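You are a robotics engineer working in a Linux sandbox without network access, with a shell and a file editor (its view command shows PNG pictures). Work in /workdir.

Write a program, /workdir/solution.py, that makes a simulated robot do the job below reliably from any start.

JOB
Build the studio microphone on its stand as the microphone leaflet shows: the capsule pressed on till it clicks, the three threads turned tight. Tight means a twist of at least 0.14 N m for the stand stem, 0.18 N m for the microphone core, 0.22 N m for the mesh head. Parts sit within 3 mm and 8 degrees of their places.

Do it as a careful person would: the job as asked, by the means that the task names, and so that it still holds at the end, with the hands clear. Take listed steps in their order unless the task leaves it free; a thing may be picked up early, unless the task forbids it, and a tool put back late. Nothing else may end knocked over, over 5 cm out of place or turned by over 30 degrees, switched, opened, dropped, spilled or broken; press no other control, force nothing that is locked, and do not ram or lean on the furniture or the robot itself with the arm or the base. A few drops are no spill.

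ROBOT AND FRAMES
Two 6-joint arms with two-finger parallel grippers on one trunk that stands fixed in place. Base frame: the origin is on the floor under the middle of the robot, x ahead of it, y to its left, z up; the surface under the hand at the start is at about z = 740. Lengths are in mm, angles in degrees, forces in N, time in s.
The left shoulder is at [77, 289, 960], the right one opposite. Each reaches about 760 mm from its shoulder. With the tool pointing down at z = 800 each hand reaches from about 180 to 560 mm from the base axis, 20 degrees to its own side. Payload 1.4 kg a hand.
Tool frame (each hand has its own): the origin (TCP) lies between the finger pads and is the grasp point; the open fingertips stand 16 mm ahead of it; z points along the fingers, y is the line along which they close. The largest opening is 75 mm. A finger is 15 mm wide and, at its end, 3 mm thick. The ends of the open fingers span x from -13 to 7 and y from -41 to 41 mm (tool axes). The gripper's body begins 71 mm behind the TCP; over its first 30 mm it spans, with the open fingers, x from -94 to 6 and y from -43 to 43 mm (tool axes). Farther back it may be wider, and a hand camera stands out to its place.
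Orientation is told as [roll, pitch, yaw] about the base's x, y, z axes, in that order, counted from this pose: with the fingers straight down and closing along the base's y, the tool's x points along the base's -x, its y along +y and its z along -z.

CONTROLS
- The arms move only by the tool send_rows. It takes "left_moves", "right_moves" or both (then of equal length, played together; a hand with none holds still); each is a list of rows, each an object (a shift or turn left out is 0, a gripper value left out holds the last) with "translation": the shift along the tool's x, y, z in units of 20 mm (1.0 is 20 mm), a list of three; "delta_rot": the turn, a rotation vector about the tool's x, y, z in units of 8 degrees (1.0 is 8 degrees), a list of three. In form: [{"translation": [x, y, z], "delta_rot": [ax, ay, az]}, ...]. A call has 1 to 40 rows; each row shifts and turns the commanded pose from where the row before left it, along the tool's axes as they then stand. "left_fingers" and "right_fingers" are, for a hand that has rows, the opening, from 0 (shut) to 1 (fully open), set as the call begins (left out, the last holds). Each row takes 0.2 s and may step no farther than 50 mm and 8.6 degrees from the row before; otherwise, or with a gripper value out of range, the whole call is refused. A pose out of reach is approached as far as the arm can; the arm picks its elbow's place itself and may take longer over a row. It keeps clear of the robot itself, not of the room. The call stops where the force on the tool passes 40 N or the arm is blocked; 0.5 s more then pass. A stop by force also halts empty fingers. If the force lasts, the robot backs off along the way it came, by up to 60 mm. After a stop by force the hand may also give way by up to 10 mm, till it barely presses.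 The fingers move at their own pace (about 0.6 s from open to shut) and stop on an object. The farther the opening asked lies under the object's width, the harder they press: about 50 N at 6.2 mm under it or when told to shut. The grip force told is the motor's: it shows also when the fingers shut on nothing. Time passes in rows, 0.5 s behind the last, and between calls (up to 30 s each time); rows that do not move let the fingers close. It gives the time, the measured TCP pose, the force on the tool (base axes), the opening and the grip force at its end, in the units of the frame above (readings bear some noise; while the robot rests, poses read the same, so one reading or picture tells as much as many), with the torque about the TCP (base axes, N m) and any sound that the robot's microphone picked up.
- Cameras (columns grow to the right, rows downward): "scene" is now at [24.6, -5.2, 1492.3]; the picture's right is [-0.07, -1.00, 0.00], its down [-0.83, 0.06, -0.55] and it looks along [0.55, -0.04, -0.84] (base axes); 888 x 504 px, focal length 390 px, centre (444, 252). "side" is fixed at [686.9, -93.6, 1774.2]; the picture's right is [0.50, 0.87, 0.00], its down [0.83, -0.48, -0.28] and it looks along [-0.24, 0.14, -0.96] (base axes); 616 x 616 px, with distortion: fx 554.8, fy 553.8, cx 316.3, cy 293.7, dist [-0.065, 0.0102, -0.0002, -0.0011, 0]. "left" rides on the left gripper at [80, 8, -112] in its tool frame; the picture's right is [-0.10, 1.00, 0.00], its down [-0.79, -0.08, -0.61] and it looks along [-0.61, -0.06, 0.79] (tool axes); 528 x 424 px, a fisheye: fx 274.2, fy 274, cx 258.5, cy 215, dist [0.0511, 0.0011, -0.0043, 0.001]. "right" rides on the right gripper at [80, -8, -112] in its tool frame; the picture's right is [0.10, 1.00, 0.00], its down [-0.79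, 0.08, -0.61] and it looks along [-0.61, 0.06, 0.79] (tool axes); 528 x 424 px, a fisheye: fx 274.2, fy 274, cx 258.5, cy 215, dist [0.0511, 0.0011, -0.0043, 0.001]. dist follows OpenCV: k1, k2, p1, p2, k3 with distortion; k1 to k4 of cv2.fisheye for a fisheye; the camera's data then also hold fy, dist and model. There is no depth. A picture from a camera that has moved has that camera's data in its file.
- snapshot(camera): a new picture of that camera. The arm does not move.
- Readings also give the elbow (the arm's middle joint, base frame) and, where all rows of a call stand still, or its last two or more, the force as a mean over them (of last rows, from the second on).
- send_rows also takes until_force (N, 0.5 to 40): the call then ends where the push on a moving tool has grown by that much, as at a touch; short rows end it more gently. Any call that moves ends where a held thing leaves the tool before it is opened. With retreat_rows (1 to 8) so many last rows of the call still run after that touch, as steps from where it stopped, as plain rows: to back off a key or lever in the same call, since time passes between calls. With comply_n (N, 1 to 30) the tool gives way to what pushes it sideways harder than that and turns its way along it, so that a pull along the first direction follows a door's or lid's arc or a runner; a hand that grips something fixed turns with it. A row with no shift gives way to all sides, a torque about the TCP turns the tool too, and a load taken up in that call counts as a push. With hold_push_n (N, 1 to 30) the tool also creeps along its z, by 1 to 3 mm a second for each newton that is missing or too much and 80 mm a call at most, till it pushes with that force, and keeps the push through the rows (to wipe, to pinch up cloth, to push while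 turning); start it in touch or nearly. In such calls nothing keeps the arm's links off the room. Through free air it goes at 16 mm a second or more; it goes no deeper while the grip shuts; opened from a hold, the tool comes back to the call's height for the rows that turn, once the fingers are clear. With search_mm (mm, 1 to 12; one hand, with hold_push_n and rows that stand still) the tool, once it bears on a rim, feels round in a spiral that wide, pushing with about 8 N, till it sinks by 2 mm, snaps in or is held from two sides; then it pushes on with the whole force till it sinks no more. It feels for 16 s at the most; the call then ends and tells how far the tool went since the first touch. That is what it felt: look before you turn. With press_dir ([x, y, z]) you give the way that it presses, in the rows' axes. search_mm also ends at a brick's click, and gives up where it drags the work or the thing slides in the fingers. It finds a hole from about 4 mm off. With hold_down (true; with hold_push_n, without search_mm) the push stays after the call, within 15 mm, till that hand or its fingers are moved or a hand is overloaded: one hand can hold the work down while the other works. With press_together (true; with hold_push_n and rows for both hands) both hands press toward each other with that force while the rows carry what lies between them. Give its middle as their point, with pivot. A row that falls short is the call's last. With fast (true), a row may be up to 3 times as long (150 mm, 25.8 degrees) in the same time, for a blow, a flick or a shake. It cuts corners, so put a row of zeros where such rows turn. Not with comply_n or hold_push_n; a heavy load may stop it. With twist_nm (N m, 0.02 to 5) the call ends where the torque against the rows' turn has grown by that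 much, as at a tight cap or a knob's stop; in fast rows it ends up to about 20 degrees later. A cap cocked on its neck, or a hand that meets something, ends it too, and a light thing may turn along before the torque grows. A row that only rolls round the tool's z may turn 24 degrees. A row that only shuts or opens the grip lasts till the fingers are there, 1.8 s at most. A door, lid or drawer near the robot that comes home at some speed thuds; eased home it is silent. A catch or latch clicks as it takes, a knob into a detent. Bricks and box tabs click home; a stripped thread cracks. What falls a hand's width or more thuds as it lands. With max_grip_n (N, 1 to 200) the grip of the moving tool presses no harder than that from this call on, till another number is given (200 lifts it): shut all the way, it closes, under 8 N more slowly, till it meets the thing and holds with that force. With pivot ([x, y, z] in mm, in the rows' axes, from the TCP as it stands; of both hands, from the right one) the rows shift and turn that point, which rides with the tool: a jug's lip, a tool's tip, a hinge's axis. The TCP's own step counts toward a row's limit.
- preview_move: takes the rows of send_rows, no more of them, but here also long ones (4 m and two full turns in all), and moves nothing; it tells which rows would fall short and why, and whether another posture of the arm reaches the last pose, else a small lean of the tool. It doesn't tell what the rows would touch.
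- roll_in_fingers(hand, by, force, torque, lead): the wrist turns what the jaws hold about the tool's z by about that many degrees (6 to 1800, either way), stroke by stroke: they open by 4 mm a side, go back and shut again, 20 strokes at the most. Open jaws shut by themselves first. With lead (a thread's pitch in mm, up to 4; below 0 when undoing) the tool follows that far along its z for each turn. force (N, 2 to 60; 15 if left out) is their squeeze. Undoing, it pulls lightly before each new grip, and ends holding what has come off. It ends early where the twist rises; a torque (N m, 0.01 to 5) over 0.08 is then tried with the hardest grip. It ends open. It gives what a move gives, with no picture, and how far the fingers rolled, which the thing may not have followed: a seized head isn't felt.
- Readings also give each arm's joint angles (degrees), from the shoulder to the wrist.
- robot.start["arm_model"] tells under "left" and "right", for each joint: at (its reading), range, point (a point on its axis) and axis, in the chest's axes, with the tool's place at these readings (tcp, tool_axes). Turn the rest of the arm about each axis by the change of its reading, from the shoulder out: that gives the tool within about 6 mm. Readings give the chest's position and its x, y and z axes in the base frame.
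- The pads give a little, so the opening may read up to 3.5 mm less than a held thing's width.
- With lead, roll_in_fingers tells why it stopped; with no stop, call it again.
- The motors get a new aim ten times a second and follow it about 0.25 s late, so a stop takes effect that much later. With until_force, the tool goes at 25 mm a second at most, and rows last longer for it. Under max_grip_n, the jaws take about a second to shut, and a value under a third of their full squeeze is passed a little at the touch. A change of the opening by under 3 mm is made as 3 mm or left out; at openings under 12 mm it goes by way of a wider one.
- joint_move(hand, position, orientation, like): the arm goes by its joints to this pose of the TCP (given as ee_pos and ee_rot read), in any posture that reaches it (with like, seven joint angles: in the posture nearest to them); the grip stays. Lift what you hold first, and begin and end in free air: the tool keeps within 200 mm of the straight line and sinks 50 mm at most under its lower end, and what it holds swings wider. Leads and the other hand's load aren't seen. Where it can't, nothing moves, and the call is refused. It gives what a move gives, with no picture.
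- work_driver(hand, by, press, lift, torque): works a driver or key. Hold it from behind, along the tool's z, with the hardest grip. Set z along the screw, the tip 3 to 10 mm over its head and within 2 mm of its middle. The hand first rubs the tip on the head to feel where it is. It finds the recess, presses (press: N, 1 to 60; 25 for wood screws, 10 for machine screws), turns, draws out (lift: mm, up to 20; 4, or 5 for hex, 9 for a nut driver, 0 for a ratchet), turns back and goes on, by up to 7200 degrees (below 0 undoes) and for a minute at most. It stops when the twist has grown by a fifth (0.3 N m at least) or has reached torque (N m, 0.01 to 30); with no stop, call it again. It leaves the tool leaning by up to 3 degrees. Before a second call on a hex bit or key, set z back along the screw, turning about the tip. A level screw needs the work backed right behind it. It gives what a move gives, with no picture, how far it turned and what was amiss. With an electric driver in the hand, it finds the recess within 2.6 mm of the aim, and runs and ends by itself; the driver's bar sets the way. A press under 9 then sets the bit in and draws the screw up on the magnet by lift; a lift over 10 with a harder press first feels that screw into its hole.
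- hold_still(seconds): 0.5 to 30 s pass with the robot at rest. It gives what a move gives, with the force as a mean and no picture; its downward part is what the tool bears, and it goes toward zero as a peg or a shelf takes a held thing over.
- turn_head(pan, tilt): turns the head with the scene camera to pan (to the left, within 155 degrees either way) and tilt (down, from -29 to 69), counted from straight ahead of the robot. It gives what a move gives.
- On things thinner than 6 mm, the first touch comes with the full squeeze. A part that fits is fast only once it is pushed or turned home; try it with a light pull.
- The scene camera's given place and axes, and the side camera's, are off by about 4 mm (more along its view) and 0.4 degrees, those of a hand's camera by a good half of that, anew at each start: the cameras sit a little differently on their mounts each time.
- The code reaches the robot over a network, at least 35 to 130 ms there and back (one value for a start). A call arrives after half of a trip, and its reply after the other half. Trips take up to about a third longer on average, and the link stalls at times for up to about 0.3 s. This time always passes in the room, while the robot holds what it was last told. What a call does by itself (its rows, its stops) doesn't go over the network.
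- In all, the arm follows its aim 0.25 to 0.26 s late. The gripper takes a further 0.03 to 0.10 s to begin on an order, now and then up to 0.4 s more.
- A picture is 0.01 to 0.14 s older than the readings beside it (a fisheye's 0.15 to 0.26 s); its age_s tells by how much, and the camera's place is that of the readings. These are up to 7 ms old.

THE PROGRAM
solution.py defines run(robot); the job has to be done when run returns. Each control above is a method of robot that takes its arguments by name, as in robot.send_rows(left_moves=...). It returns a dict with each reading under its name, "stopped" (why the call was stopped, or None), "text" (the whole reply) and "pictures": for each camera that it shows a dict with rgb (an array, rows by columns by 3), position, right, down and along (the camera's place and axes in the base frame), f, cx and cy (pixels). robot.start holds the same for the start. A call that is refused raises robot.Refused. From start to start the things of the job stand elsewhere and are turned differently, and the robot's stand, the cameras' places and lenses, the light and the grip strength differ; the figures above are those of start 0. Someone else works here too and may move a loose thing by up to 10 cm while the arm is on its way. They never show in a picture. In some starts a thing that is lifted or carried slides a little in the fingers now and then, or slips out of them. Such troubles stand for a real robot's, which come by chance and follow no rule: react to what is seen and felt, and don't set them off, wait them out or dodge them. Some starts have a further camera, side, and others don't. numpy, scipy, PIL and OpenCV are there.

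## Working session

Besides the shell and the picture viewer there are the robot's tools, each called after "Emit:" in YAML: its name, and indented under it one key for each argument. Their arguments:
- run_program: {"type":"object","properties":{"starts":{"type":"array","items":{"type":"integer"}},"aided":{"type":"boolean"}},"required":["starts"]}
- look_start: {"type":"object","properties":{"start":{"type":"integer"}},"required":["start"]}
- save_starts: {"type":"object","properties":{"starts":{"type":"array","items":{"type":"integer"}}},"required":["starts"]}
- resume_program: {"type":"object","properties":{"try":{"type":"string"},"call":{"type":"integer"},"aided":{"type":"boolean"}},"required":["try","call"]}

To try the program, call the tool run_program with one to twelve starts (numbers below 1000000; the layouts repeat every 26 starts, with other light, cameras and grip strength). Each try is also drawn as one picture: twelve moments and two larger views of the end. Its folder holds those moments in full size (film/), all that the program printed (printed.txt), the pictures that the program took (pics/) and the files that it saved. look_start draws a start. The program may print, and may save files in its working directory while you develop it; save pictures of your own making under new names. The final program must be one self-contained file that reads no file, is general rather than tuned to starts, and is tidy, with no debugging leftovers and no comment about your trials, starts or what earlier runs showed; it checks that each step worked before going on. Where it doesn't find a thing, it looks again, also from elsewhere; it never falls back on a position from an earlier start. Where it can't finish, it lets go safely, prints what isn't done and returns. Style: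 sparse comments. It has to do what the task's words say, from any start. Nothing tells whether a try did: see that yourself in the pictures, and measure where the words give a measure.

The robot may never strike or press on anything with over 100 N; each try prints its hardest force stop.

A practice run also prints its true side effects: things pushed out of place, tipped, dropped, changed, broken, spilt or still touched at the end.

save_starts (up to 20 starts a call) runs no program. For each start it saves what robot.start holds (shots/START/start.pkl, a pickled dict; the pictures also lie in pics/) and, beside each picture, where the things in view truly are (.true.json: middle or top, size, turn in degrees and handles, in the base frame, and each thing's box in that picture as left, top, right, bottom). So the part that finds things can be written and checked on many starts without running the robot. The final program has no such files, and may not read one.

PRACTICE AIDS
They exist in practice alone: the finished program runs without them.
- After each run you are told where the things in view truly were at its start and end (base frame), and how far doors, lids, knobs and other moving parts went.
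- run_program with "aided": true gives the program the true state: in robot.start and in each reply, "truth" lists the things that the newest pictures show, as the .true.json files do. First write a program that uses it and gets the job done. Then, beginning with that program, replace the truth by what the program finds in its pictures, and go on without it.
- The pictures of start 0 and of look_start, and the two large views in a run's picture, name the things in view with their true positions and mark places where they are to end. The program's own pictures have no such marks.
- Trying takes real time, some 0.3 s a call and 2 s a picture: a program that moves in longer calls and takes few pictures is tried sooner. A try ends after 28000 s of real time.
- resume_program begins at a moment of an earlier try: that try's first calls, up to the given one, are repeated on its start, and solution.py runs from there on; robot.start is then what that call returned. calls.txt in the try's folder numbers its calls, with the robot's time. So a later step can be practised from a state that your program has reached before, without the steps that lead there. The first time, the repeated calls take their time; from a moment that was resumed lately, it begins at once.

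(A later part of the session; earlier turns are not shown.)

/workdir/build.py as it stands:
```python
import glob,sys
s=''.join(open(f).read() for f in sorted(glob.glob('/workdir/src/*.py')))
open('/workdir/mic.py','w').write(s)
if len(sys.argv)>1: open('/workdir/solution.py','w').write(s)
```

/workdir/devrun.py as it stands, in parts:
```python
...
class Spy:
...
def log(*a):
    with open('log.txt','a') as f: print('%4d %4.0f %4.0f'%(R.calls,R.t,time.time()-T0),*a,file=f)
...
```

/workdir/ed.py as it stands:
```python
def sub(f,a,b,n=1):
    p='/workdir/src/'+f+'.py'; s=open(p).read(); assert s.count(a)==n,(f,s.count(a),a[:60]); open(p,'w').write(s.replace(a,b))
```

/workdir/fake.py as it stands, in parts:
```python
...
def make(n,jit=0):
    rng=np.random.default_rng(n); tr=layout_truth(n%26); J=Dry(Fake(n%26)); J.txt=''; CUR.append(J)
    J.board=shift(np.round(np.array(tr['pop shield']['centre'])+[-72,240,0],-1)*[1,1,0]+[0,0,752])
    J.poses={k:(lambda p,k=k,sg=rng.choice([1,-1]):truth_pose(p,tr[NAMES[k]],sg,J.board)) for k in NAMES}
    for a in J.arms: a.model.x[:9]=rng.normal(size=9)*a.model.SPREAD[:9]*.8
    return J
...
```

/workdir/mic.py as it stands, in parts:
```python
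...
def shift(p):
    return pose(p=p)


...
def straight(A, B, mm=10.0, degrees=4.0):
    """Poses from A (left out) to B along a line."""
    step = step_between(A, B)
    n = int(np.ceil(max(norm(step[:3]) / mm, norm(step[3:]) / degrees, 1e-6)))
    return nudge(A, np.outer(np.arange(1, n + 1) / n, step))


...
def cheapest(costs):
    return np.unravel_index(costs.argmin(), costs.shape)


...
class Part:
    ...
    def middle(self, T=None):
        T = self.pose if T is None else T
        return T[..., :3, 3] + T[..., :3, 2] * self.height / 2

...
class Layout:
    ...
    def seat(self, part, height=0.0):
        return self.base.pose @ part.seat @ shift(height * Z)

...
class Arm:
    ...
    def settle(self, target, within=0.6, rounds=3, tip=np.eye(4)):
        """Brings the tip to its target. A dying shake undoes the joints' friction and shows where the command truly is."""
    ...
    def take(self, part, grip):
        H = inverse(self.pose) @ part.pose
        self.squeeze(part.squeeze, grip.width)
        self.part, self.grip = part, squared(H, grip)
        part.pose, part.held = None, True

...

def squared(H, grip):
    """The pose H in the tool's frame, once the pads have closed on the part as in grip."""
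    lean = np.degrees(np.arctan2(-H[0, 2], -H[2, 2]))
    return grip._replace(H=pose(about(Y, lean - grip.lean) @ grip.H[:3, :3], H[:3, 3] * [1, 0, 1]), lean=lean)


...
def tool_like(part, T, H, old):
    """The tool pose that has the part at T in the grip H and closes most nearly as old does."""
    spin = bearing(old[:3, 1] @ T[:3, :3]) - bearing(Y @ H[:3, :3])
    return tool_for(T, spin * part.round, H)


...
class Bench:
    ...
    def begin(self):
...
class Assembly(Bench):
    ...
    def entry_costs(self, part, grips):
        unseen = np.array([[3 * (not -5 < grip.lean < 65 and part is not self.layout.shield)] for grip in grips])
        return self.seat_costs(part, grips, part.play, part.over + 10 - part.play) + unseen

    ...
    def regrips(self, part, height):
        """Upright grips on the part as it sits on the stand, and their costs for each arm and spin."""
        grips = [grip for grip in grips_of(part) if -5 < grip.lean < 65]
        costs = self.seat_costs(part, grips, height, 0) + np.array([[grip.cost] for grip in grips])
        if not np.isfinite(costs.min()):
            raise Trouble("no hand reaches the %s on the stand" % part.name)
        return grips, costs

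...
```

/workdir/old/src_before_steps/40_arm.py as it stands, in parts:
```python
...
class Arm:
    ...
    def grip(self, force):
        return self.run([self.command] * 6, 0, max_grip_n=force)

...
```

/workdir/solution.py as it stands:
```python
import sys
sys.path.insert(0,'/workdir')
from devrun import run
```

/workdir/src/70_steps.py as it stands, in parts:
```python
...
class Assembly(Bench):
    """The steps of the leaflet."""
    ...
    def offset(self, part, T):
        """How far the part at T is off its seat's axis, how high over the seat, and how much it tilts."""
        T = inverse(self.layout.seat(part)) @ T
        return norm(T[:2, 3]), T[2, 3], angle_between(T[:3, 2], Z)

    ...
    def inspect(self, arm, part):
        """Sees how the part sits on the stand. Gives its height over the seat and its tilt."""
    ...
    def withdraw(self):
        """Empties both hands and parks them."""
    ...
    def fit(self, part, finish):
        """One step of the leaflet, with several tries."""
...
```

Emit:
run_program:
  starts: [26,32,34,39,41,42,43,44]
  aided: true

```text
start 26: the program ran to its end; ended at 1479 s after 679 calls; force stops 0; side effects: none; picture: runs/052_start26/film.png
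truly, at the start (base frame, mm): rubber damper middle [342.0, 180.0, 757.0], turned 69.0 degrees; microphone sleeve middle [645.0, 148.0, 762.0], turned 88.0 degrees; trim ring middle [329.0, -147.0, 754.0], turned -128.0 degrees; pop shield middle [542.0, -310.0, 852.0], turned -90.0 degrees; stand stem middle [342.0, 46.0, 764.0], turned -54.0 degrees; microphone core middle [639.0, 382.0, 760.0], turned 52.0 degrees; microphone capsule middle [602.0, -185.0, 762.0], turned 67.0 degrees; mesh head middle [401.0, -216.0, 775.0], turned 13.0 degrees; microphone stand base middle [480.0, -70.0, 768.0], turned -90.0 degrees; microphone work board middle [470.0, -70.0, 754.0], turned -90.0 degrees; folded orange t-shirt middle [463.0, -510.0, 771.0], turned -89.0 degrees
truly, at the end (base frame, mm): rubber damper middle [481.0, -68.0, 821.0], turned 15.0 degrees; microphone sleeve middle [480.0, -68.0, 868.0], turned -53.0 degrees; trim ring middle [480.0, -68.0, 897.0], turned 17.0 degrees; pop shield middle [426.0, -68.0, 866.0], turned -91.0 degrees; stand stem middle [480.0, -69.0, 805.0], turned 123.0 degrees; microphone core middle [480.0, -69.0, 872.0], turned 8.0 degrees; microphone capsule middle [480.0, -69.0, 919.0], turned 77.0 degrees; mesh head middle [480.0, -69.0, 924.0], turned 15.0 degrees; folded orange t-shirt middle [463.0, -510.0, 771.0], turned -89.0 degrees; folded orange t-shirt middle [473.0, -505.0, 750.0], turned -91.0 degrees; yellow block middle [515.0, 658.0, 752.0], turned -86.0 degrees; red block middle [593.0, 658.0, 765.0], turned -95.0 degrees
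The microphone is built.
calls 679 sim 1478 real 2094 cpu 200 MB 402

start 32: the program ran to its end; ended at 1476 s after 665 calls; force stops 0; side effects: none; picture: runs/052_start32/film.png
truly, at the start (base frame, mm): rubber damper middle [497.0, 350.0, 753.0], turned -62.0 degrees; microphone sleeve middle [363.0, 290.0, 776.0], turned 0.0 degrees; trim ring middle [444.0, -242.0, 756.0], turned 158.0 degrees; pop shield middle [492.0, -210.0, 852.0], turned -90.0 degrees; stand stem middle [434.0, 253.0, 764.0], turned -90.0 degrees; microphone core middle [541.0, 205.0, 771.0], turned 80.0 degrees; microphone capsule middle [515.0, -136.0, 762.0], turned -26.0 degrees; mesh head middle [549.0, 7.0, 775.0], turned -93.0 degrees; microphone stand base middle [430.0, 30.0, 768.0], turned -90.0 degrees; microphone work board middle [420.0, 30.0, 754.0], turned -90.0 degrees; folded orange t-shirt middle [413.0, -410.0, 771.0], turned -89.0 degrees; folded orange t-shirt middle [423.0, -405.0, 750.0], turned -91.0 degrees
truly, at the end (base frame, mm): rubber damper middle [431.0, 31.0, 821.0], turned 172.0 degrees; microphone sleeve middle [431.0, 31.0, 868.0], turned -36.0 degrees; trim ring middle [431.0, 30.0, 897.0], turned -164.0 degrees; pop shield middle [376.0, 31.0, 866.0], turned -91.0 degrees; stand stem middle [431.0, 31.0, 805.0], turned 64.0 degrees; microphone core middle [431.0, 31.0, 872.0], turned 128.0 degrees; microphone capsule middle [431.0, 31.0, 919.0], turned 13.0 degrees; mesh head middle [431.0, 31.0, 924.0], turned -96.0 degrees; folded orange t-shirt middle [413.0, -410.0, 771.0], turned -89.0 degrees; folded orange t-shirt middle [423.0, -405.0, 750.0], turned -91.0 degrees; earplug case middle [430.0, -695.0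, 749.0], turned -2.0 degrees; yellow block middle [465.0, 758.0, 752.0], turned -86.0 degrees; orange t-shirt middle [665.0, -455.0, 778.0], its own corners (two of the hem, then the upper outer ends) [[653.0, -474.0, 745.0], [663.0, -423.0, 746.0], [636.0, -367.0, 745.0], [727.0, -505.0, 745.0]], the middle of its top edge [658.0, -430.0, 813.0], 18% lying open
The microphone is built.
calls 665 sim 1476 real 2055 cpu 232 MB 415

start 34: the program ran to its end; ended at 1678 s after 757 calls; force stops 0; side effects: none; picture: runs/052_start34/film.png
truly, at the start (base frame, mm): rubber damper middle [344.0, 169.0, 757.0], turned 58.0 degrees; microphone sleeve middle [469.0, 253.0, 776.0], turned 116.0 degrees; trim ring middle [381.0, -241.0, 756.0], turned -4.0 degrees; pop shield middle [542.0, -210.0, 852.0], turned -90.0 degrees; stand stem middle [432.0, 315.0, 764.0], turned -89.0 degrees; microphone core middle [597.0, 173.0, 770.0], turned -53.0 degrees; microphone capsule middle [602.0, -62.0, 762.0], turned -110.0 degrees; mesh head middle [599.0, -144.0, 775.0], turned -135.0 degrees; microphone stand base middle [480.0, 30.0, 768.0], turned -90.0 degrees; microphone work board middle [470.0, 30.0, 754.0], turned -90.0 degrees; folded orange t-shirt middle [463.0, -410.0, 771.0], turned -89.0 degrees; folded orange t-shirt middle [473.0, -406.0, 750.0], turned -91.0 degrees
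truly, at the end (base frame, mm): rubber damper middle [482.0, 30.0, 821.0], turned 61.0 degrees; microphone sleeve middle [481.0, 31.0, 868.0], turned 89.0 degrees; trim ring middle [481.0, 31.0, 897.0], turned 23.0 degrees; pop shield middle [424.0, 31.0, 866.0], turned -91.0 degrees; stand stem middle [481.0, 30.0, 805.0], turned 23.0 degrees; microphone core middle [481.0, 30.0, 872.0], turned -179.0 degrees; microphone capsule middle [481.0, 30.0, 919.0], turned -93.0 degrees; mesh head middle [481.0, 30.0, 924.0], turned -61.0 degrees; folded orange t-shirt middle [463.0, -410.0, 771.0], turned -89.0 degrees; folded orange t-shirt middle [473.0, -406.0, 750.0], turned -91.0 degrees; earplug case middle [480.0, -695.0, 749.0], turned -2.0 degrees
The microphone is built.
calls 757 sim 1678 real 2299 cpu 228 MB 381

start 39: the program ran to its end; ended at 1519 s after 665 calls; force stops 0; side effects: none; picture: runs/052_start39/film.png
truly, at the start (base frame, mm): rubber damper middle [561.0, 11.0, 754.0], turned -52.0 degrees; microphone sleeve middle [303.0, 139.0, 776.0], turned -100.0 degrees; trim ring middle [402.0, -357.0, 756.0], turned -7.0 degrees; pop shield middle [492.0, -360.0, 852.0], turned -90.0 degrees; stand stem middle [532.0, 119.0, 764.0], turned -143.0 degrees; microphone core middle [445.0, 84.0, 772.0], turned -74.0 degrees; microphone capsule middle [554.0, -88.0, 762.0], turned 124.0 degrees; mesh head middle [602.0, -307.0, 762.0], turned 89.0 degrees; microphone stand base middle [430.0, -120.0, 768.0], turned -90.0 degrees; microphone work board middle [420.0, -120.0, 754.0], turned -90.0 degrees; folded orange t-shirt middle [413.0, -560.0, 771.0], turned -89.0 degrees; folded orange t-shirt middle [423.0,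 -556.0, 750.0], turned -91.0 degrees
truly, at the end (base frame, mm): rubber damper middle [431.0, -118.0, 821.0], turned -40.0 degrees; microphone sleeve middle [429.0, -119.0, 868.0], turned -136.0 degrees; trim ring middle [429.0, -119.0, 897.0], turned 27.0 degrees; pop shield middle [376.0, -118.0, 866.0], turned -90.0 degrees; stand stem middle [430.0, -119.0, 805.0], turned -167.0 degrees; microphone core middle [430.0, -119.0, 872.0], turned 116.0 degrees; microphone capsule middle [430.0, -119.0, 919.0], turned 104.0 degrees; mesh head middle [430.0, -119.0, 924.0], turned 125.0 degrees; folded orange t-shirt middle [413.0, -560.0, 771.0], turned -89.0 degrees; folded orange t-shirt middle [423.0, -556.0, 750.0], turned -91.0 degrees; yellow block middle [465.0, 608.0, 752.0], turned -86.0 degrees; red block middle [543.0, 608.0, 765.0], turned -95.0 degrees; microphone stand base middle [430.0, -119.0, 768.0], turned -91.0 degrees; microphone work board middle [420.0, -120.0, 754.0], turned -90.0 degrees; teal block middle [621.0, 608.0, 777.0], turned -87.0 degrees
The microphone is built.
calls 665 sim 1519 real 2140 cpu 246 MB 394

start 41: the program ran to its end; ended at 1597 s after 720 calls; force stops 0; side effects: none; picture: runs/052_start41/film.png
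truly, at the start (base frame, mm): rubber damper middle [341.0, 101.0, 757.0], turned -59.0 degrees; microphone sleeve middle [644.0, 248.0, 761.0], turned -84.0 degrees; trim ring middle [329.0, -87.0, 754.0], turned -101.0 degrees; pop shield middle [542.0, -160.0, 852.0], turned -90.0 degrees; stand stem middle [460.0, 219.0, 764.0], turned 60.0 degrees; microphone core middle [320.0, 311.0, 766.0], turned -171.0 degrees; microphone capsule middle [589.0, -65.0, 762.0], turned -99.0 degrees; mesh head middle [473.0, -93.0, 775.0], turned 126.0 degrees; folded orange t-shirt middle [463.0, -360.0, 771.0], turned -89.0 degrees; folded orange t-shirt middle [473.0, -356.0, 750.0], turned -91.0 degrees; microphone stand base middle [480.0, 80.0, 768.0], turned -90.0 degrees; microphone work board middle [470.0, 80.0, 754.0], turned -90.0 degrees; earplug case middle [480.0, -645.0, 749.0], turned -2.0 degrees
truly, at the end (base frame, mm): rubber damper middle [481.0, 80.0, 821.0], turned 69.0 degrees; microphone sleeve middle [481.0, 81.0, 868.0], turned -104.0 degrees; trim ring middle [482.0, 80.0, 897.0], turned -88.0 degrees; pop shield middle [424.0, 81.0, 866.0], turned -91.0 degrees; stand stem middle [481.0, 81.0, 805.0], turned 134.0 degrees; microphone core middle [481.0, 81.0, 872.0], turned 115.0 degrees; microphone capsule middle [481.0, 81.0, 919.0], turned -104.0 degrees; mesh head middle [481.0, 81.0, 924.0], turned 130.0 degrees; folded orange t-shirt middle [463.0, -360.0, 771.0], turned -89.0 degrees; folded orange t-shirt middle [473.0, -356.0, 750.0], turned -91.0 degrees; earplug case middle [480.0, -645.0, 749.0], turned -2.0 degrees
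The microphone is built.
calls 720 sim 1597 real 2257 cpu 215 MB 374

start 42: the program ran to its end; ended at 1451 s after 649 calls; force stops 0; side effects: none; picture: runs/052_start42/film.png
truly, at the start (base frame, mm): rubber damper middle [371.0, 248.0, 753.0], turned -43.0 degrees; microphone sleeve middle [520.0, 129.0, 776.0], turned -134.0 degrees; trim ring middle [288.0, 14.0, 756.0], turned 139.0 degrees; pop shield middle [492.0, -310.0, 852.0], turned -90.0 degrees; stand stem middle [299.0, -256.0, 764.0], turned -80.0 degrees; microphone core middle [270.0, -107.0, 767.0], turned 117.0 degrees; microphone capsule middle [554.0, -123.0, 762.0], turned 34.0 degrees; mesh head middle [433.0, -255.0, 775.0], turned 167.0 degrees; microphone stand base middle [430.0, -70.0, 768.0], turned -90.0 degrees; microphone work board middle [420.0, -70.0, 754.0], turned -90.0 degrees; folded orange t-shirt middle [413.0, -510.0, 771.0], turned -89.0 degrees; folded orange t-shirt middle [423.0, -506.0, 750.0], turned -91.0 degrees
truly, at the end (base frame, mm): rubber damper middle [429.0, -69.0, 821.0], turned 179.0 degrees; microphone sleeve middle [430.0, -70.0, 868.0], turned -161.0 degrees; trim ring middle [429.0, -70.0, 897.0], turned 78.0 degrees; pop shield middle [374.0, -69.0, 866.0], turned -90.0 degrees; stand stem middle [429.0, -70.0, 805.0], turned -150.0 degrees; microphone core middle [429.0, -70.0, 872.0], turned -169.0 degrees; microphone capsule middle [429.0, -70.0, 919.0], turned 42.0 degrees; mesh head middle [429.0, -70.0, 924.0], turned -178.0 degrees; folded orange t-shirt middle [413.0, -510.0, 771.0], turned -89.0 degrees; folded orange t-shirt middle [423.0, -506.0, 750.0], turned -91.0 degrees; yellow block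 middle [465.0, 658.0, 752.0], turned -86.0 degrees; red block middle [543.0, 658.0, 765.0], turned -95.0 degrees
The microphone is built.
calls 649 sim 1451 real 2131 cpu 214 MB 365

start 43: the program ran to its end; ended at 1723 s after 739 calls; force stops 0; side effects: none; picture: runs/052_start43/film.png
truly, at the start (base frame, mm): rubber damper middle [337.0, 129.0, 757.0], turned -19.0 degrees; microphone sleeve middle [410.0, 299.0, 776.0], turned 144.0 degrees; trim ring middle [367.0, -218.0, 756.0], turned 33.0 degrees; pop shield middle [542.0, -210.0, 852.0], turned -90.0 degrees; stand stem middle [505.0, 318.0, 764.0], turned -56.0 degrees; microphone core middle [585.0, 208.0, 770.0], turned -114.0 degrees; microphone capsule middle [594.0, -5.0, 762.0], turned 142.0 degrees; mesh head middle [596.0, 80.0, 775.0], turned -56.0 degrees; microphone stand base middle [480.0, 30.0, 768.0], turned -90.0 degrees; microphone work board middle [470.0, 30.0, 754.0], turned -90.0 degrees; folded orange t-shirt middle [463.0, -410.0, 771.0], turned -89.0 degrees; folded orange t-shirt middle [473.0, -406.0, 750.0], turned -91.0 degrees
truly, at the end (base frame, mm): rubber damper middle [481.0, 30.0, 821.0], turned 1.0 degrees; microphone sleeve middle [482.0, 30.0, 868.0], turned 107.0 degrees; trim ring middle [482.0, 30.0, 897.0], turned 54.0 degrees; pop shield middle [427.0, 30.0, 866.0], turned -91.0 degrees; stand stem middle [481.0, 30.0, 805.0], turned -156.0 degrees; microphone core middle [481.0, 30.0, 872.0], turned 34.0 degrees; microphone capsule middle [481.0, 30.0, 919.0], turned 160.0 degrees; mesh head middle [481.0, 30.0, 924.0], turned -74.0 degrees; folded orange t-shirt middle [463.0, -410.0, 771.0], turned -89.0 degrees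; folded orange t-shirt middle [473.0, -406.0, 750.0], turned -91.0 degrees; earplug case middle [480.0, -695.0, 749.0], turned -2.0 degrees
The microphone is built.
calls 739 sim 1723 real 2320 cpu 223 MB 399

start 44: the program ran to its end; ended at 1670 s after 742 calls; force stops 0; side effects: none; picture: runs/052_start44/film.png
truly, at the start (base frame, mm): rubber damper middle [568.0, 246.0, 757.0], turned -63.0 degrees; microphone sleeve middle [419.0, 103.0, 776.0], turned 34.0 degrees; trim ring middle [502.0, -291.0, 756.0], turned 42.0 degrees; pop shield middle [592.0, -260.0, 852.0], turned -90.0 degrees; stand stem middle [506.0, 215.0, 764.0], turned -93.0 degrees; microphone core middle [425.0, 180.0, 772.0], turned -168.0 degrees; microphone capsule middle [540.0, -213.0, 762.0], turned 155.0 degrees; mesh head middle [679.0, -26.0, 763.0], turned 5.0 degrees; microphone stand base middle [530.0, -20.0, 768.0], turned -90.0 degrees; microphone work board middle [520.0, -20.0, 754.0], turned -90.0 degrees; folded orange t-shirt middle [513.0, -460.0, 771.0], turned -89.0 degrees
truly, at the end (base frame, mm): rubber damper middle [531.0, -19.0, 821.0], turned -84.0 degrees; microphone sleeve middle [531.0, -19.0, 868.0], turned 25.0 degrees; trim ring middle [531.0, -19.0, 897.0], turned 71.0 degrees; pop shield middle [479.0, -19.0, 866.0], turned -91.0 degrees; stand stem middle [531.0, -19.0, 805.0], turned 48.0 degrees; microphone core middle [531.0, -19.0, 872.0], turned -179.0 degrees; microphone capsule middle [531.0, -19.0, 919.0], turned 165.0 degrees; mesh head middle [531.0, -19.0, 924.0], turned -21.0 degrees; folded orange t-shirt middle [513.0, -460.0, 771.0], turned -89.0 degrees; folded orange t-shirt middle [523.0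, -456.0, 750.0], turned -91.0 degrees
The microphone is built.
calls 742 sim 1670 real 2277 cpu 212 MB 371
```

```bash
cd /workdir; for s in 26 32 34 39 41 42 43 44; do echo "== $s $(grep -c took runs/052_start$s/log.txt) $(grep -c TROUBLE runs/052_start$s/log.txt) $(grep -c MOVED runs/052_start$s/log.txt)"; grep -A8 "felt pop" runs/052_start$s/log.txt | grep "lowered\|fit pop" | cut -c18-200 | sed 's/anch.*TRUE/TRUE/'; done
```

```text
== 26 10 0 0
owered [-0.5 -0.2  0.3] tilt [-0.2 -0.1] effort [ 1.7  0.5 -2.7 -0.   0.  -0.1]
fit pop shield prior [-0.9 -0.   0.5] tilt [-0.2 -0. ] -> [-1.2 -0.9 -0.1] tilt [-0.7 -0.9] e 0.97 c 1.78 TRUE [0.  1.  0.5] y-91 t1
fit pop shield prior [0. 0. 0.] tilt [0. 0.] -> [-0.6  0.8  0.6] tilt [-0.1 -0.1] e 1.01 c 1.58 TRUE [0.  1.  0.5] y-91 t0
== 32 9 0 1
owered [-0.2  0.9  0.3] tilt [ 0.1 -0.4] effort [ 0.4  0.6 -0.4 -0.1 -0.1 -0.1]
fit pop shield prior [-0.9 -0.2 -0. ] tilt [ 0.1 -0.3] -> [-0.6  0.1  0. ] tilt [-0.2 -0.4] e 0.90 c 1.82 TRUE [0.  0.  0.5] y-91 t0
fit pop shield prior [0. 0. 0.] tilt [0. 0.] -> [-0.2  0.6  1.4] tilt [-0.4 -0.5] e 0.88 c 1.27 TRUE [-1.   0.   0.5] y-91 t0
== 34 10 0 1
owered [-1.1  0.3  0.4] tilt [ 0.1 -0. ] effort [ 1.8  1.  -2.6 -0.1 -0.1 -0.2]
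fit pop shield prior [-1.3  0.5  1.2] tilt [-0.1  0.1] -> [-1.2  0.8  0.9] tilt [-0.5  0.2] e 0.93 c 1.70 TRUE [0.  1.  0.5] y-89 t0
fit pop shield prior [0. 0. 0.] tilt [0. 0.] -> [-2.9  0.4  0.9] tilt [-1.7 -0.4] e 1.09 c 1.06 TRUE [-3.   1.   0.5] y-91 t2
== 39 10 1 0
owered [0.5 1.6 1.7] tilt [-0.5 -0.5] effort [ 0.4  0.3 -5.3 -0.   0.  -0.1]
fit pop shield prior [1.5 0.2 2.3] tilt [-0.9 -0.2] -> [0.4 0.7 1.7] tilt [ 0.5 -0. ] e 0.87 c 1.76 TRUE [1.  3.  0.5] y-90 t1
fit pop shield prior [0. 0. 0.] tilt [0. 0.] -> [-0.9  0.9  0.6] tilt [-0.3 -0. ] e 1.05 c 1.34 TRUE [0.  1.  0.5] y-90 t0
== 41 10 0 0
owered [-0.9  0.6  0. ] tilt [-0.  -0.2] effort [ 1.2  0.4 -5.2 -0.   0.  -0.1]
fit pop shield prior [-0.4  0.5  0.9] tilt [-0.4 -0.2] -> [-1.6  0.2  1.7] tilt [-0.8 -0.3] e 1.03 c 1.79 TRUE [0.  0.  0.5] y-90 t0
fit pop shield prior [0. 0. 0.] tilt [0. 0.] -> [-3.2  0.5  0.7] tilt [-1.9 -0.3] e 1.06 c 1.31 TRUE [-3.   0.   0.5] y-91 t2
== 42 9 0 0
owered [-0.2 -0.1  0. ] tilt [-0.4 -0.2] effort [ 0.6  1.1 -2.8 -0.1  0.1 -0.3]
fit pop shield prior [ 0.3  0.3 -0.1] tilt [-0.6  0.1] -> [-1.  -0.2 -0.3] tilt [-0.5 -0.3] e 1.07 c 1.76 TRUE [0.  1.  0.5] y-89 t0
fit pop shield prior [0. 0. 0.] tilt [0. 0.] -> [-2.2  0.4  1.2] tilt [-1.3 -1. ] e 1.13 c 1.22 TRUE [-1.   1.   0.5] y-90 t1
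== 43 10 0 0
owered [ 0.2  0.8 -0.1] tilt [-0.  -0.1] effort [ 0.4 -0.3 -0.2  0.  -0.   0.1]
fit pop shield prior [ 0.8  0.  -0.1] tilt [-0. -0.] -> [-0.2  0.4  0.3] tilt [ 0.1 -0.3] e 0.90 c 1.82 TRUE [2.  2.  0.5] y-91 t1
fit pop shield prior [0. 0. 0.] tilt [0. 0.] -> [-0.6  0.5  0.8] tilt [-0.3 -0.1] e 1.07 c 1.56 TRUE [0.  0.  0.5] y-91 t0
== 44 10 0 0
owered [-0.1  0.7 -0.1] tilt [0.3 0. ] effort [-0.4 -0.5 -0.3  0.  -0.   0.1]
fit pop shield prior [-0.   0.4 -0.3] tilt [0.2 0.2] -> [-0.1  0.   2. ] tilt [ 0.2 -0. ] e 0.95 c 1.74 TRUE [0.  0.  0.5] y-91 t0
fit pop shield prior [0. 0. 0.] tilt [0. 0.] -> [1.7 0.6 1. ] tilt [ 1.2 -0. ] e 1.06 c 1.71 TRUE [2.  0.  0.5] y-91 t1
```

```bash
cd /workdir; grep -B6 -A8 TROUBLE runs/052_start39/log.txt | grep -v stroke | cut -c1-240; grep -h "confirm" runs/052*/log.txt | grep -v pop | awk '{for(i=1;i<=NF;i++) if($i=="True"||$i=="False") print $i,$(i+1),$(i+2),$(i+3),$(i-1)}' | sort -k2 | head -12;  grep -h "confirm.*False" runs/052*/log.txt | cut -c1-200
```

```text
 648 1481 2096  lowered [0.5 1.6 1.7] tilt [-0.5 -0.5] effort [ 0.4  0.3 -5.3 -0.   0.  -0.1]
 650 1481 2101   fit pop shield prior [1.5 0.2 2.3] tilt [-0.9 -0.2] -> [0.4 0.7 1.7] tilt [ 0.5 -0. ] e 0.87 c 1.76 anch [0. 0. 0.] [-1.6  0.3 -0.5] TRUE [1.  3.  0.5] y-90 t1
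 656 1492 2120   fit pop shield prior [0. 0. 0.] tilt [0. 0.] -> [-0.9  0.9  0.6] tilt [-0.3 -0. ] e 1.05 c 1.34 anch [-0.3  1.4 -1. ] [ 0.2 -0.1  0.2] TRUE [0.  1.  0.5] y-90 t0
 656 1492 2120 DONE pop shield TRUE [0.  1.  0.5] y-90 t0 real 2120
 656 1492 2120 PRINT The microphone is built.
 656 1492 2120 withdraw
 660 1504 2131   TROUBLE the right hand has no free way < route travel park withdraw run
False e0.06 c-1.70 s-78 stem
False e0.26 c-2.02 s-28 damper
True e0.60 c0.69 s174 core
True e0.60 c0.72 s173 core
True e0.62 c0.66 s203 core
True e0.66 c0.56 s155 head
True e0.67 c0.74 s95 stem
True e0.69 c0.77 s116 stem
True e0.69 c0.78 s212 core
True e0.70 c0.64 s165 head
True e0.70 c1.27 s161 head
True e0.71 c0.85 s252 core
  22   68  161 confirm stand stem False e0.06 c-1.70 s-78 err [61.6 26.9  0.1] 33deg TRUE [371. 226. 764.] y123 t90
 190  423  656 confirm rubber damper False e0.26 c-2.02 s-28 err [-27.7  73.2   0.3] 2deg TRUE [371.  98. 757.] y62 t0
```

```bash
cd /workdir; python3 - <<'E'
from ed import sub
sub('70_steps','''        """Sees that a loose-fitting part is down. Where it is cocked, the pads square it and it slides on."""
        for attempt in range(5):
            height, tilt = self.inspect(arm, part)
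            if height < (2 if part.round else 3) and tilt < 5:
                return
''','''        """Sees that a loose-fitting part is down. Where it is cocked or leans, the pads set it straight."""
        for attempt in range(5):
            height, tilt = self.inspect(arm, part)
            aside = 0 if part.round else self.offset(part, shift(part.middle()))[0]
            if height < (2 if part.round else 3) and tilt < 5 and aside < (2.3 if attempt < 3 else 4):
                return
''')
sub('70_steps','''            part.pose, part.fitted = T, False
            arm.take(part, grips[index])
''','''            part.pose, part.fitted = T if part.round else part.pose, False
            arm.take(part, grips[index])
            if aside:
                arm.settle(tool_like(part, T, arm.grip.H, arm.pose), 0.5)
''')
E
python3 build.py; cat > exp4.py <<'E'
import devrun,mic
from devrun import *
def run(robot):
    devrun.R=R=Spy(robot); J=Assembly(R)
    n=int(os.getcwd().split('start')[-1]); state={'done':False}
    leave=Assembly.leave
    def my(j,arm):
        if not state['done']:
            state['done']=True; arm.settle(shift([3*(-1)**n,0,0])@arm.pose,.5)
        leave(j,arm)
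    Assembly.leave=my
    try:
        J.begin()
        J.fit(J.layout.shield,J.seat_down); J.withdraw()
    except Exception: log(traceback.format_exc()); print(traceback.format_exc()[-200:])
E
sed -i 's/exp3/exp4/' /dev/null; printf "import sys\nsys.path.insert(0,'/workdir')\nfrom exp4 import run\n" > solution.py; grep -n "def regrips" -A8 src/70_steps.py
```

```text
154:    def regrips(self, part, height):
155-        """Upright grips on the part as it sits on the stand, and their costs for each arm and spin."""
156-        grips = [grip for grip in grips_of(part) if -5 < grip.lean < 65]
157-        costs = self.seat_costs(part, grips, height, 0) + np.array([[grip.cost] for grip in grips])
158-        if not np.isfinite(costs.min()):
159-            raise Trouble("no hand reaches the %s on the stand" % part.name)
160-        return grips, costs
161-
162-    def reach(self, arm, part, grip, T):sed: couldn't edit /dev/null: not a regular file
```

```bash
cd /workdir; python3 - <<'E'
from ed import sub
sub('70_steps','''        unseen = np.array([[3 * (not -5 < grip.lean < 65 and part is not self.layout.shield)] for grip in grips])
''','''        unseen = np.array([[0 if from_above(part, grip) else 3] for grip in grips])
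''')
sub('70_steps','if -5 < grip.lean < 65]','if from_above(part, grip)]')
sub('50_grasp','''def squared(H, grip):''','''def from_above(part, grip):
    """Whether the grip leaves the part's lower end free and in the camera's sight."""
    return -5 < grip.lean < (65 if part.round else 90)


def squared(H, grip):''')
E
python3 build.py; python3 - <<'E'
from fake import *
for n in (2,4,19):
    J=make(n); J.begin(); L=J.layout; p=L.shield
    for q in L.parts: q.pose=L.seat(q); q.fitted=True
    G,c=J.regrips(p,0); h,k,s=cheapest(c); print(n,h,G[k].lean,G[k].width,G[k].H[:3,3],c.min())
E
```

```text
2 0 70.0 14 [77.2  0.  39.4] 0.4877958354556329
4 0 70.0 14 [77.2  0.  39.4] 0.43563849239596575
19 1 70.0 14 [77.2  0.  39.4] 0.4022196484716848
```

Emit:
run_program:
  starts: [2,13,19,4]
  aided: true

```text
start 2: the program ran to its end; ended at 165 s after 67 calls; force stops 0; side effects: none; picture: runs/053_start2/film.png
truly, at the start (base frame, mm): rubber damper middle [277.0, 265.0, 753.0], turned -80.0 degrees; microphone sleeve middle [502.0, 330.0, 776.0], turned -23.0 degrees; trim ring middle [289.0, -205.0, 756.0], turned 144.0 degrees; pop shield middle [492.0, -210.0, 852.0], turned -90.0 degrees; stand stem middle [309.0, 363.0, 752.0], turned 116.0 degrees; microphone core middle [400.0, 325.0, 770.0], turned -153.0 degrees; microphone capsule middle [472.0, 147.0, 762.0], turned 98.0 degrees; mesh head middle [511.0, -129.0, 775.0], turned 101.0 degrees; microphone stand base middle [430.0, 30.0, 768.0], turned -90.0 degrees; microphone work board middle [420.0, 30.0, 754.0], turned -90.0 degrees; folded orange t-shirt middle [413.0, -410.0, 771.0], turned -89.0 degrees
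truly, at the end (base frame, mm): rubber damper middle [277.0, 265.0, 753.0], turned -80.0 degrees; microphone sleeve middle [502.0, 330.0, 776.0], turned -23.0 degrees; trim ring middle [289.0, -205.0, 756.0], turned 144.0 degrees; pop shield middle [376.0, 30.0, 866.0], turned -91.0 degrees; stand stem middle [309.0, 363.0, 752.0], turned 116.0 degrees; microphone core middle [400.0, 325.0, 770.0], turned -153.0 degrees; microphone capsule middle [472.0, 147.0, 762.0], turned 98.0 degrees; mesh head middle [511.0, -129.0, 775.0], turned 101.0 degrees; folded orange t-shirt middle [413.0, -410.0, 771.0], turned -89.0 degrees; folded orange t-shirt middle [423.0, -406.0, 750.0], turned -91.0 degrees; earplug case middle [430.0, -695.0, 749.0], turned -2.0 degrees; yellow block middle [465.0, 758.0, 752.0], turned -86.0 degrees; orange t-shirt middle [665.0, -456.0, 778.0], its own corners (two of the hem, then the upper outer ends) [[653.0, -475.0, 745.0], [662.0, -423.0, 746.0], [636.0, -367.0, 745.0], [726.0, -505.0, 745.0]], the middle of its top edge [658.0, -430.0, 813.0], 18% lying open

start 13: the program ran to its end; ended at 207 s after 89 calls; force stops 0; side effects: none; picture: runs/053_start13/film.png
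truly, at the start (base frame, mm): rubber damper middle [561.0, 11.0, 754.0], turned -52.0 degrees; microphone sleeve middle [303.0, 139.0, 776.0], turned -100.0 degrees; trim ring middle [402.0, -357.0, 756.0], turned -7.0 degrees; pop shield middle [492.0, -360.0, 852.0], turned -90.0 degrees; stand stem middle [532.0, 119.0, 764.0], turned -143.0 degrees; microphone core middle [445.0, 84.0, 772.0], turned -74.0 degrees; microphone capsule middle [554.0, -88.0, 762.0], turned 124.0 degrees; mesh head middle [602.0, -307.0, 762.0], turned 89.0 degrees; folded orange t-shirt middle [413.0, -560.0, 771.0], turned -89.0 degrees; folded orange t-shirt middle [423.0, -556.0, 750.0], turned -91.0 degrees; yellow block middle [465.0, 608.0, 752.0], turned -86.0 degrees; red block middle [543.0, 608.0, 765.0], turned -95.0 degrees; teal block middle [621.0, 608.0, 777.0], turned -87.0 degrees
truly, at the end (base frame, mm): rubber damper middle [561.0, 11.0, 754.0], turned -52.0 degrees; microphone sleeve middle [303.0, 139.0, 776.0], turned -100.0 degrees; trim ring middle [402.0, -357.0, 756.0], turned -7.0 degrees; pop shield middle [378.0, -120.0, 866.0], turned -90.0 degrees; stand stem middle [532.0, 119.0, 764.0], turned -143.0 degrees; microphone core middle [445.0, 84.0, 772.0], turned -74.0 degrees; microphone capsule middle [554.0, -88.0, 762.0], turned 124.0 degrees; mesh head middle [602.0, -307.0, 762.0], turned 89.0 degrees; folded orange t-shirt middle [413.0, -560.0, 771.0], turned -89.0 degrees; folded orange t-shirt middle [423.0, -556.0, 750.0], turned -91.0 degrees; yellow block middle [465.0, 608.0, 752.0], turned -86.0 degrees; red block middle [543.0, 608.0, 765.0], turned -95.0 degrees; microphone stand base middle [430.0, -120.0, 768.0], turned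 -90.0 degrees; microphone work board middle [420.0, -120.0, 754.0], turned -90.0 degrees; teal block middle [621.0, 608.0, 777.0], turned -87.0 degrees

start 19: the program ran to its end; ended at 151 s after 67 calls; force stops 0; side effects: none; picture: runs/053_start19/film.png
truly, at the start (base frame, mm): rubber damper middle [478.0, 218.0, 757.0], turned -146.0 degrees; microphone sleeve middle [677.0, 163.0, 776.0], turned -26.0 degrees; trim ring middle [440.0, -260.0, 756.0], turned 136.0 degrees; pop shield middle [642.0, -310.0, 852.0], turned -90.0 degrees; stand stem middle [450.0, 142.0, 764.0], turned 90.0 degrees; microphone core middle [533.0, 122.0, 772.0], turned -60.0 degrees; microphone capsule middle [562.0, -237.0, 762.0], turned 15.0 degrees; mesh head middle [693.0, -56.0, 775.0], turned 80.0 degrees; folded orange t-shirt middle [563.0, -510.0, 771.0], turned -89.0 degrees; folded orange t-shirt middle [573.0, -506.0, 750.0], turned -91.0 degrees
truly, at the end (base frame, mm): rubber damper middle [478.0, 218.0, 757.0], turned -146.0 degrees; microphone sleeve middle [677.0, 163.0, 776.0], turned -26.0 degrees; trim ring middle [440.0, -260.0, 756.0], turned 136.0 degrees; pop shield middle [524.0, -70.0, 866.0], turned -90.0 degrees; stand stem middle [450.0, 142.0, 764.0], turned 90.0 degrees; microphone core middle [533.0, 122.0, 772.0], turned -60.0 degrees; microphone capsule middle [562.0, -237.0, 762.0], turned 15.0 degrees; mesh head middle [693.0, -56.0, 775.0], turned 80.0 degrees; folded orange t-shirt middle [563.0, -510.0, 771.0], turned -89.0 degrees; folded orange t-shirt middle [573.0, -506.0, 750.0], turned -91.0 degrees

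start 4: the program ran to its end; ended at 208 s after 91 calls; force stops 0; side effects: none; picture: runs/053_start4/film.png
truly, at the start (base frame, mm): rubber damper middle [330.0, 138.0, 754.0], turned -80.0 degrees; microphone sleeve middle [414.0, 209.0, 776.0], turned -97.0 degrees; trim ring middle [349.0, -77.0, 756.0], turned 156.0 degrees; pop shield middle [542.0, -210.0, 852.0], turned -90.0 degrees; stand stem middle [455.0, 153.0, 764.0], turned -92.0 degrees; microphone core middle [621.0, 298.0, 766.0], turned 2.0 degrees; microphone capsule middle [399.0, -157.0, 762.0], turned -107.0 degrees; mesh head middle [488.0, -82.0, 775.0], turned 95.0 degrees; microphone stand base middle [480.0, 30.0, 768.0], turned -90.0 degrees; microphone work board middle [470.0, 30.0, 754.0], turned -90.0 degrees; folded orange t-shirt middle [463.0, -410.0, 771.0], turned -89.0 degrees; folded orange t-shirt middle [473.0, -406.0, 750.0], turned -91.0 degrees
truly, at the end (base frame, mm): rubber damper middle [330.0, 138.0, 754.0], turned -80.0 degrees; microphone sleeve middle [414.0, 209.0, 776.0], turned -97.0 degrees; trim ring middle [349.0, -77.0, 756.0], turned 156.0 degrees; pop shield middle [426.0, 30.0, 866.0], turned -90.0 degrees; stand stem middle [455.0, 153.0, 764.0], turned -92.0 degrees; microphone core middle [621.0, 298.0, 766.0], turned 2.0 degrees; microphone capsule middle [399.0, -157.0, 762.0], turned -107.0 degrees; mesh head middle [488.0, -82.0, 775.0], turned 95.0 degrees; folded orange t-shirt middle [463.0, -410.0, 771.0], turned -89.0 degrees; folded orange t-shirt middle [473.0, -406.0, 750.0], turned -91.0 degrees; earplug case middle [480.0, -695.0, 749.0], turned -2.0 degrees
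```

```bash
cd /workdir; ls; wc -l src/*.py; cat build.py; cat devsol.py
```

```text
__pycache__
build.py
collect.py
colours.pkl
cols.npy
data.py
det_close.pkl
det_head.pkl
dev.py
devrun.py
devsol.py
ed.py
exp.py
exp2.py
exp3.py
exp4.py
fake.py
fing.npy
fits.pkl
gt.pkl
kin.py
lg.py
mic.py
mont.py
old
ov.py
pic.py
pics
runs
shots
solution.py
src
start0
t1.py
t10.py
t11.py
t12.py
t13.py
t14.py
t15.py
t16.py
t17.py
t18.py
t2.py
t20.py
t21.py
t22.py
t23.py
t24.py
t25.py
t26.py
t27.py
t28.py
t3.py
t30.py
t31.py
t32.py
t33.py
t34.py
t35.py
t36.py
t37.py
t38.out
t38.py
t4.py
t40.py
t41.py
t42.py
t43.py
t44.py
t45.py
t46.py
t47.py
t48.py
t49.py
t5.py
t50.py
t51.pkl
t51.py
t52.py
t53.py
t54.py
t55.py
t56.py
t57.py
t58.py
t59.py
t6.py
t7.py
t8.py
t9.py
vis0.py
x_stem.py
xs.py
   219 src/10_geometry.py
   240 src/20_camera.py
   189 src/30_parts.py
    73 src/35_room.py
   411 src/37_sight.py
   370 src/40_arm.py
   173 src/50_grasp.py
   211 src/60_bench.py
   335 src/70_steps.py
  2221 total
import glob,sys
s=''.join(open(f).read() for f in sorted(glob.glob('/workdir/src/*.py')))
open('/workdir/mic.py','w').write(s)
if len(sys.argv)>1: open('/workdir/solution.py','w').write(s)
import sys
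sys.path.insert(0,'/workdir')
from devrun import run
```

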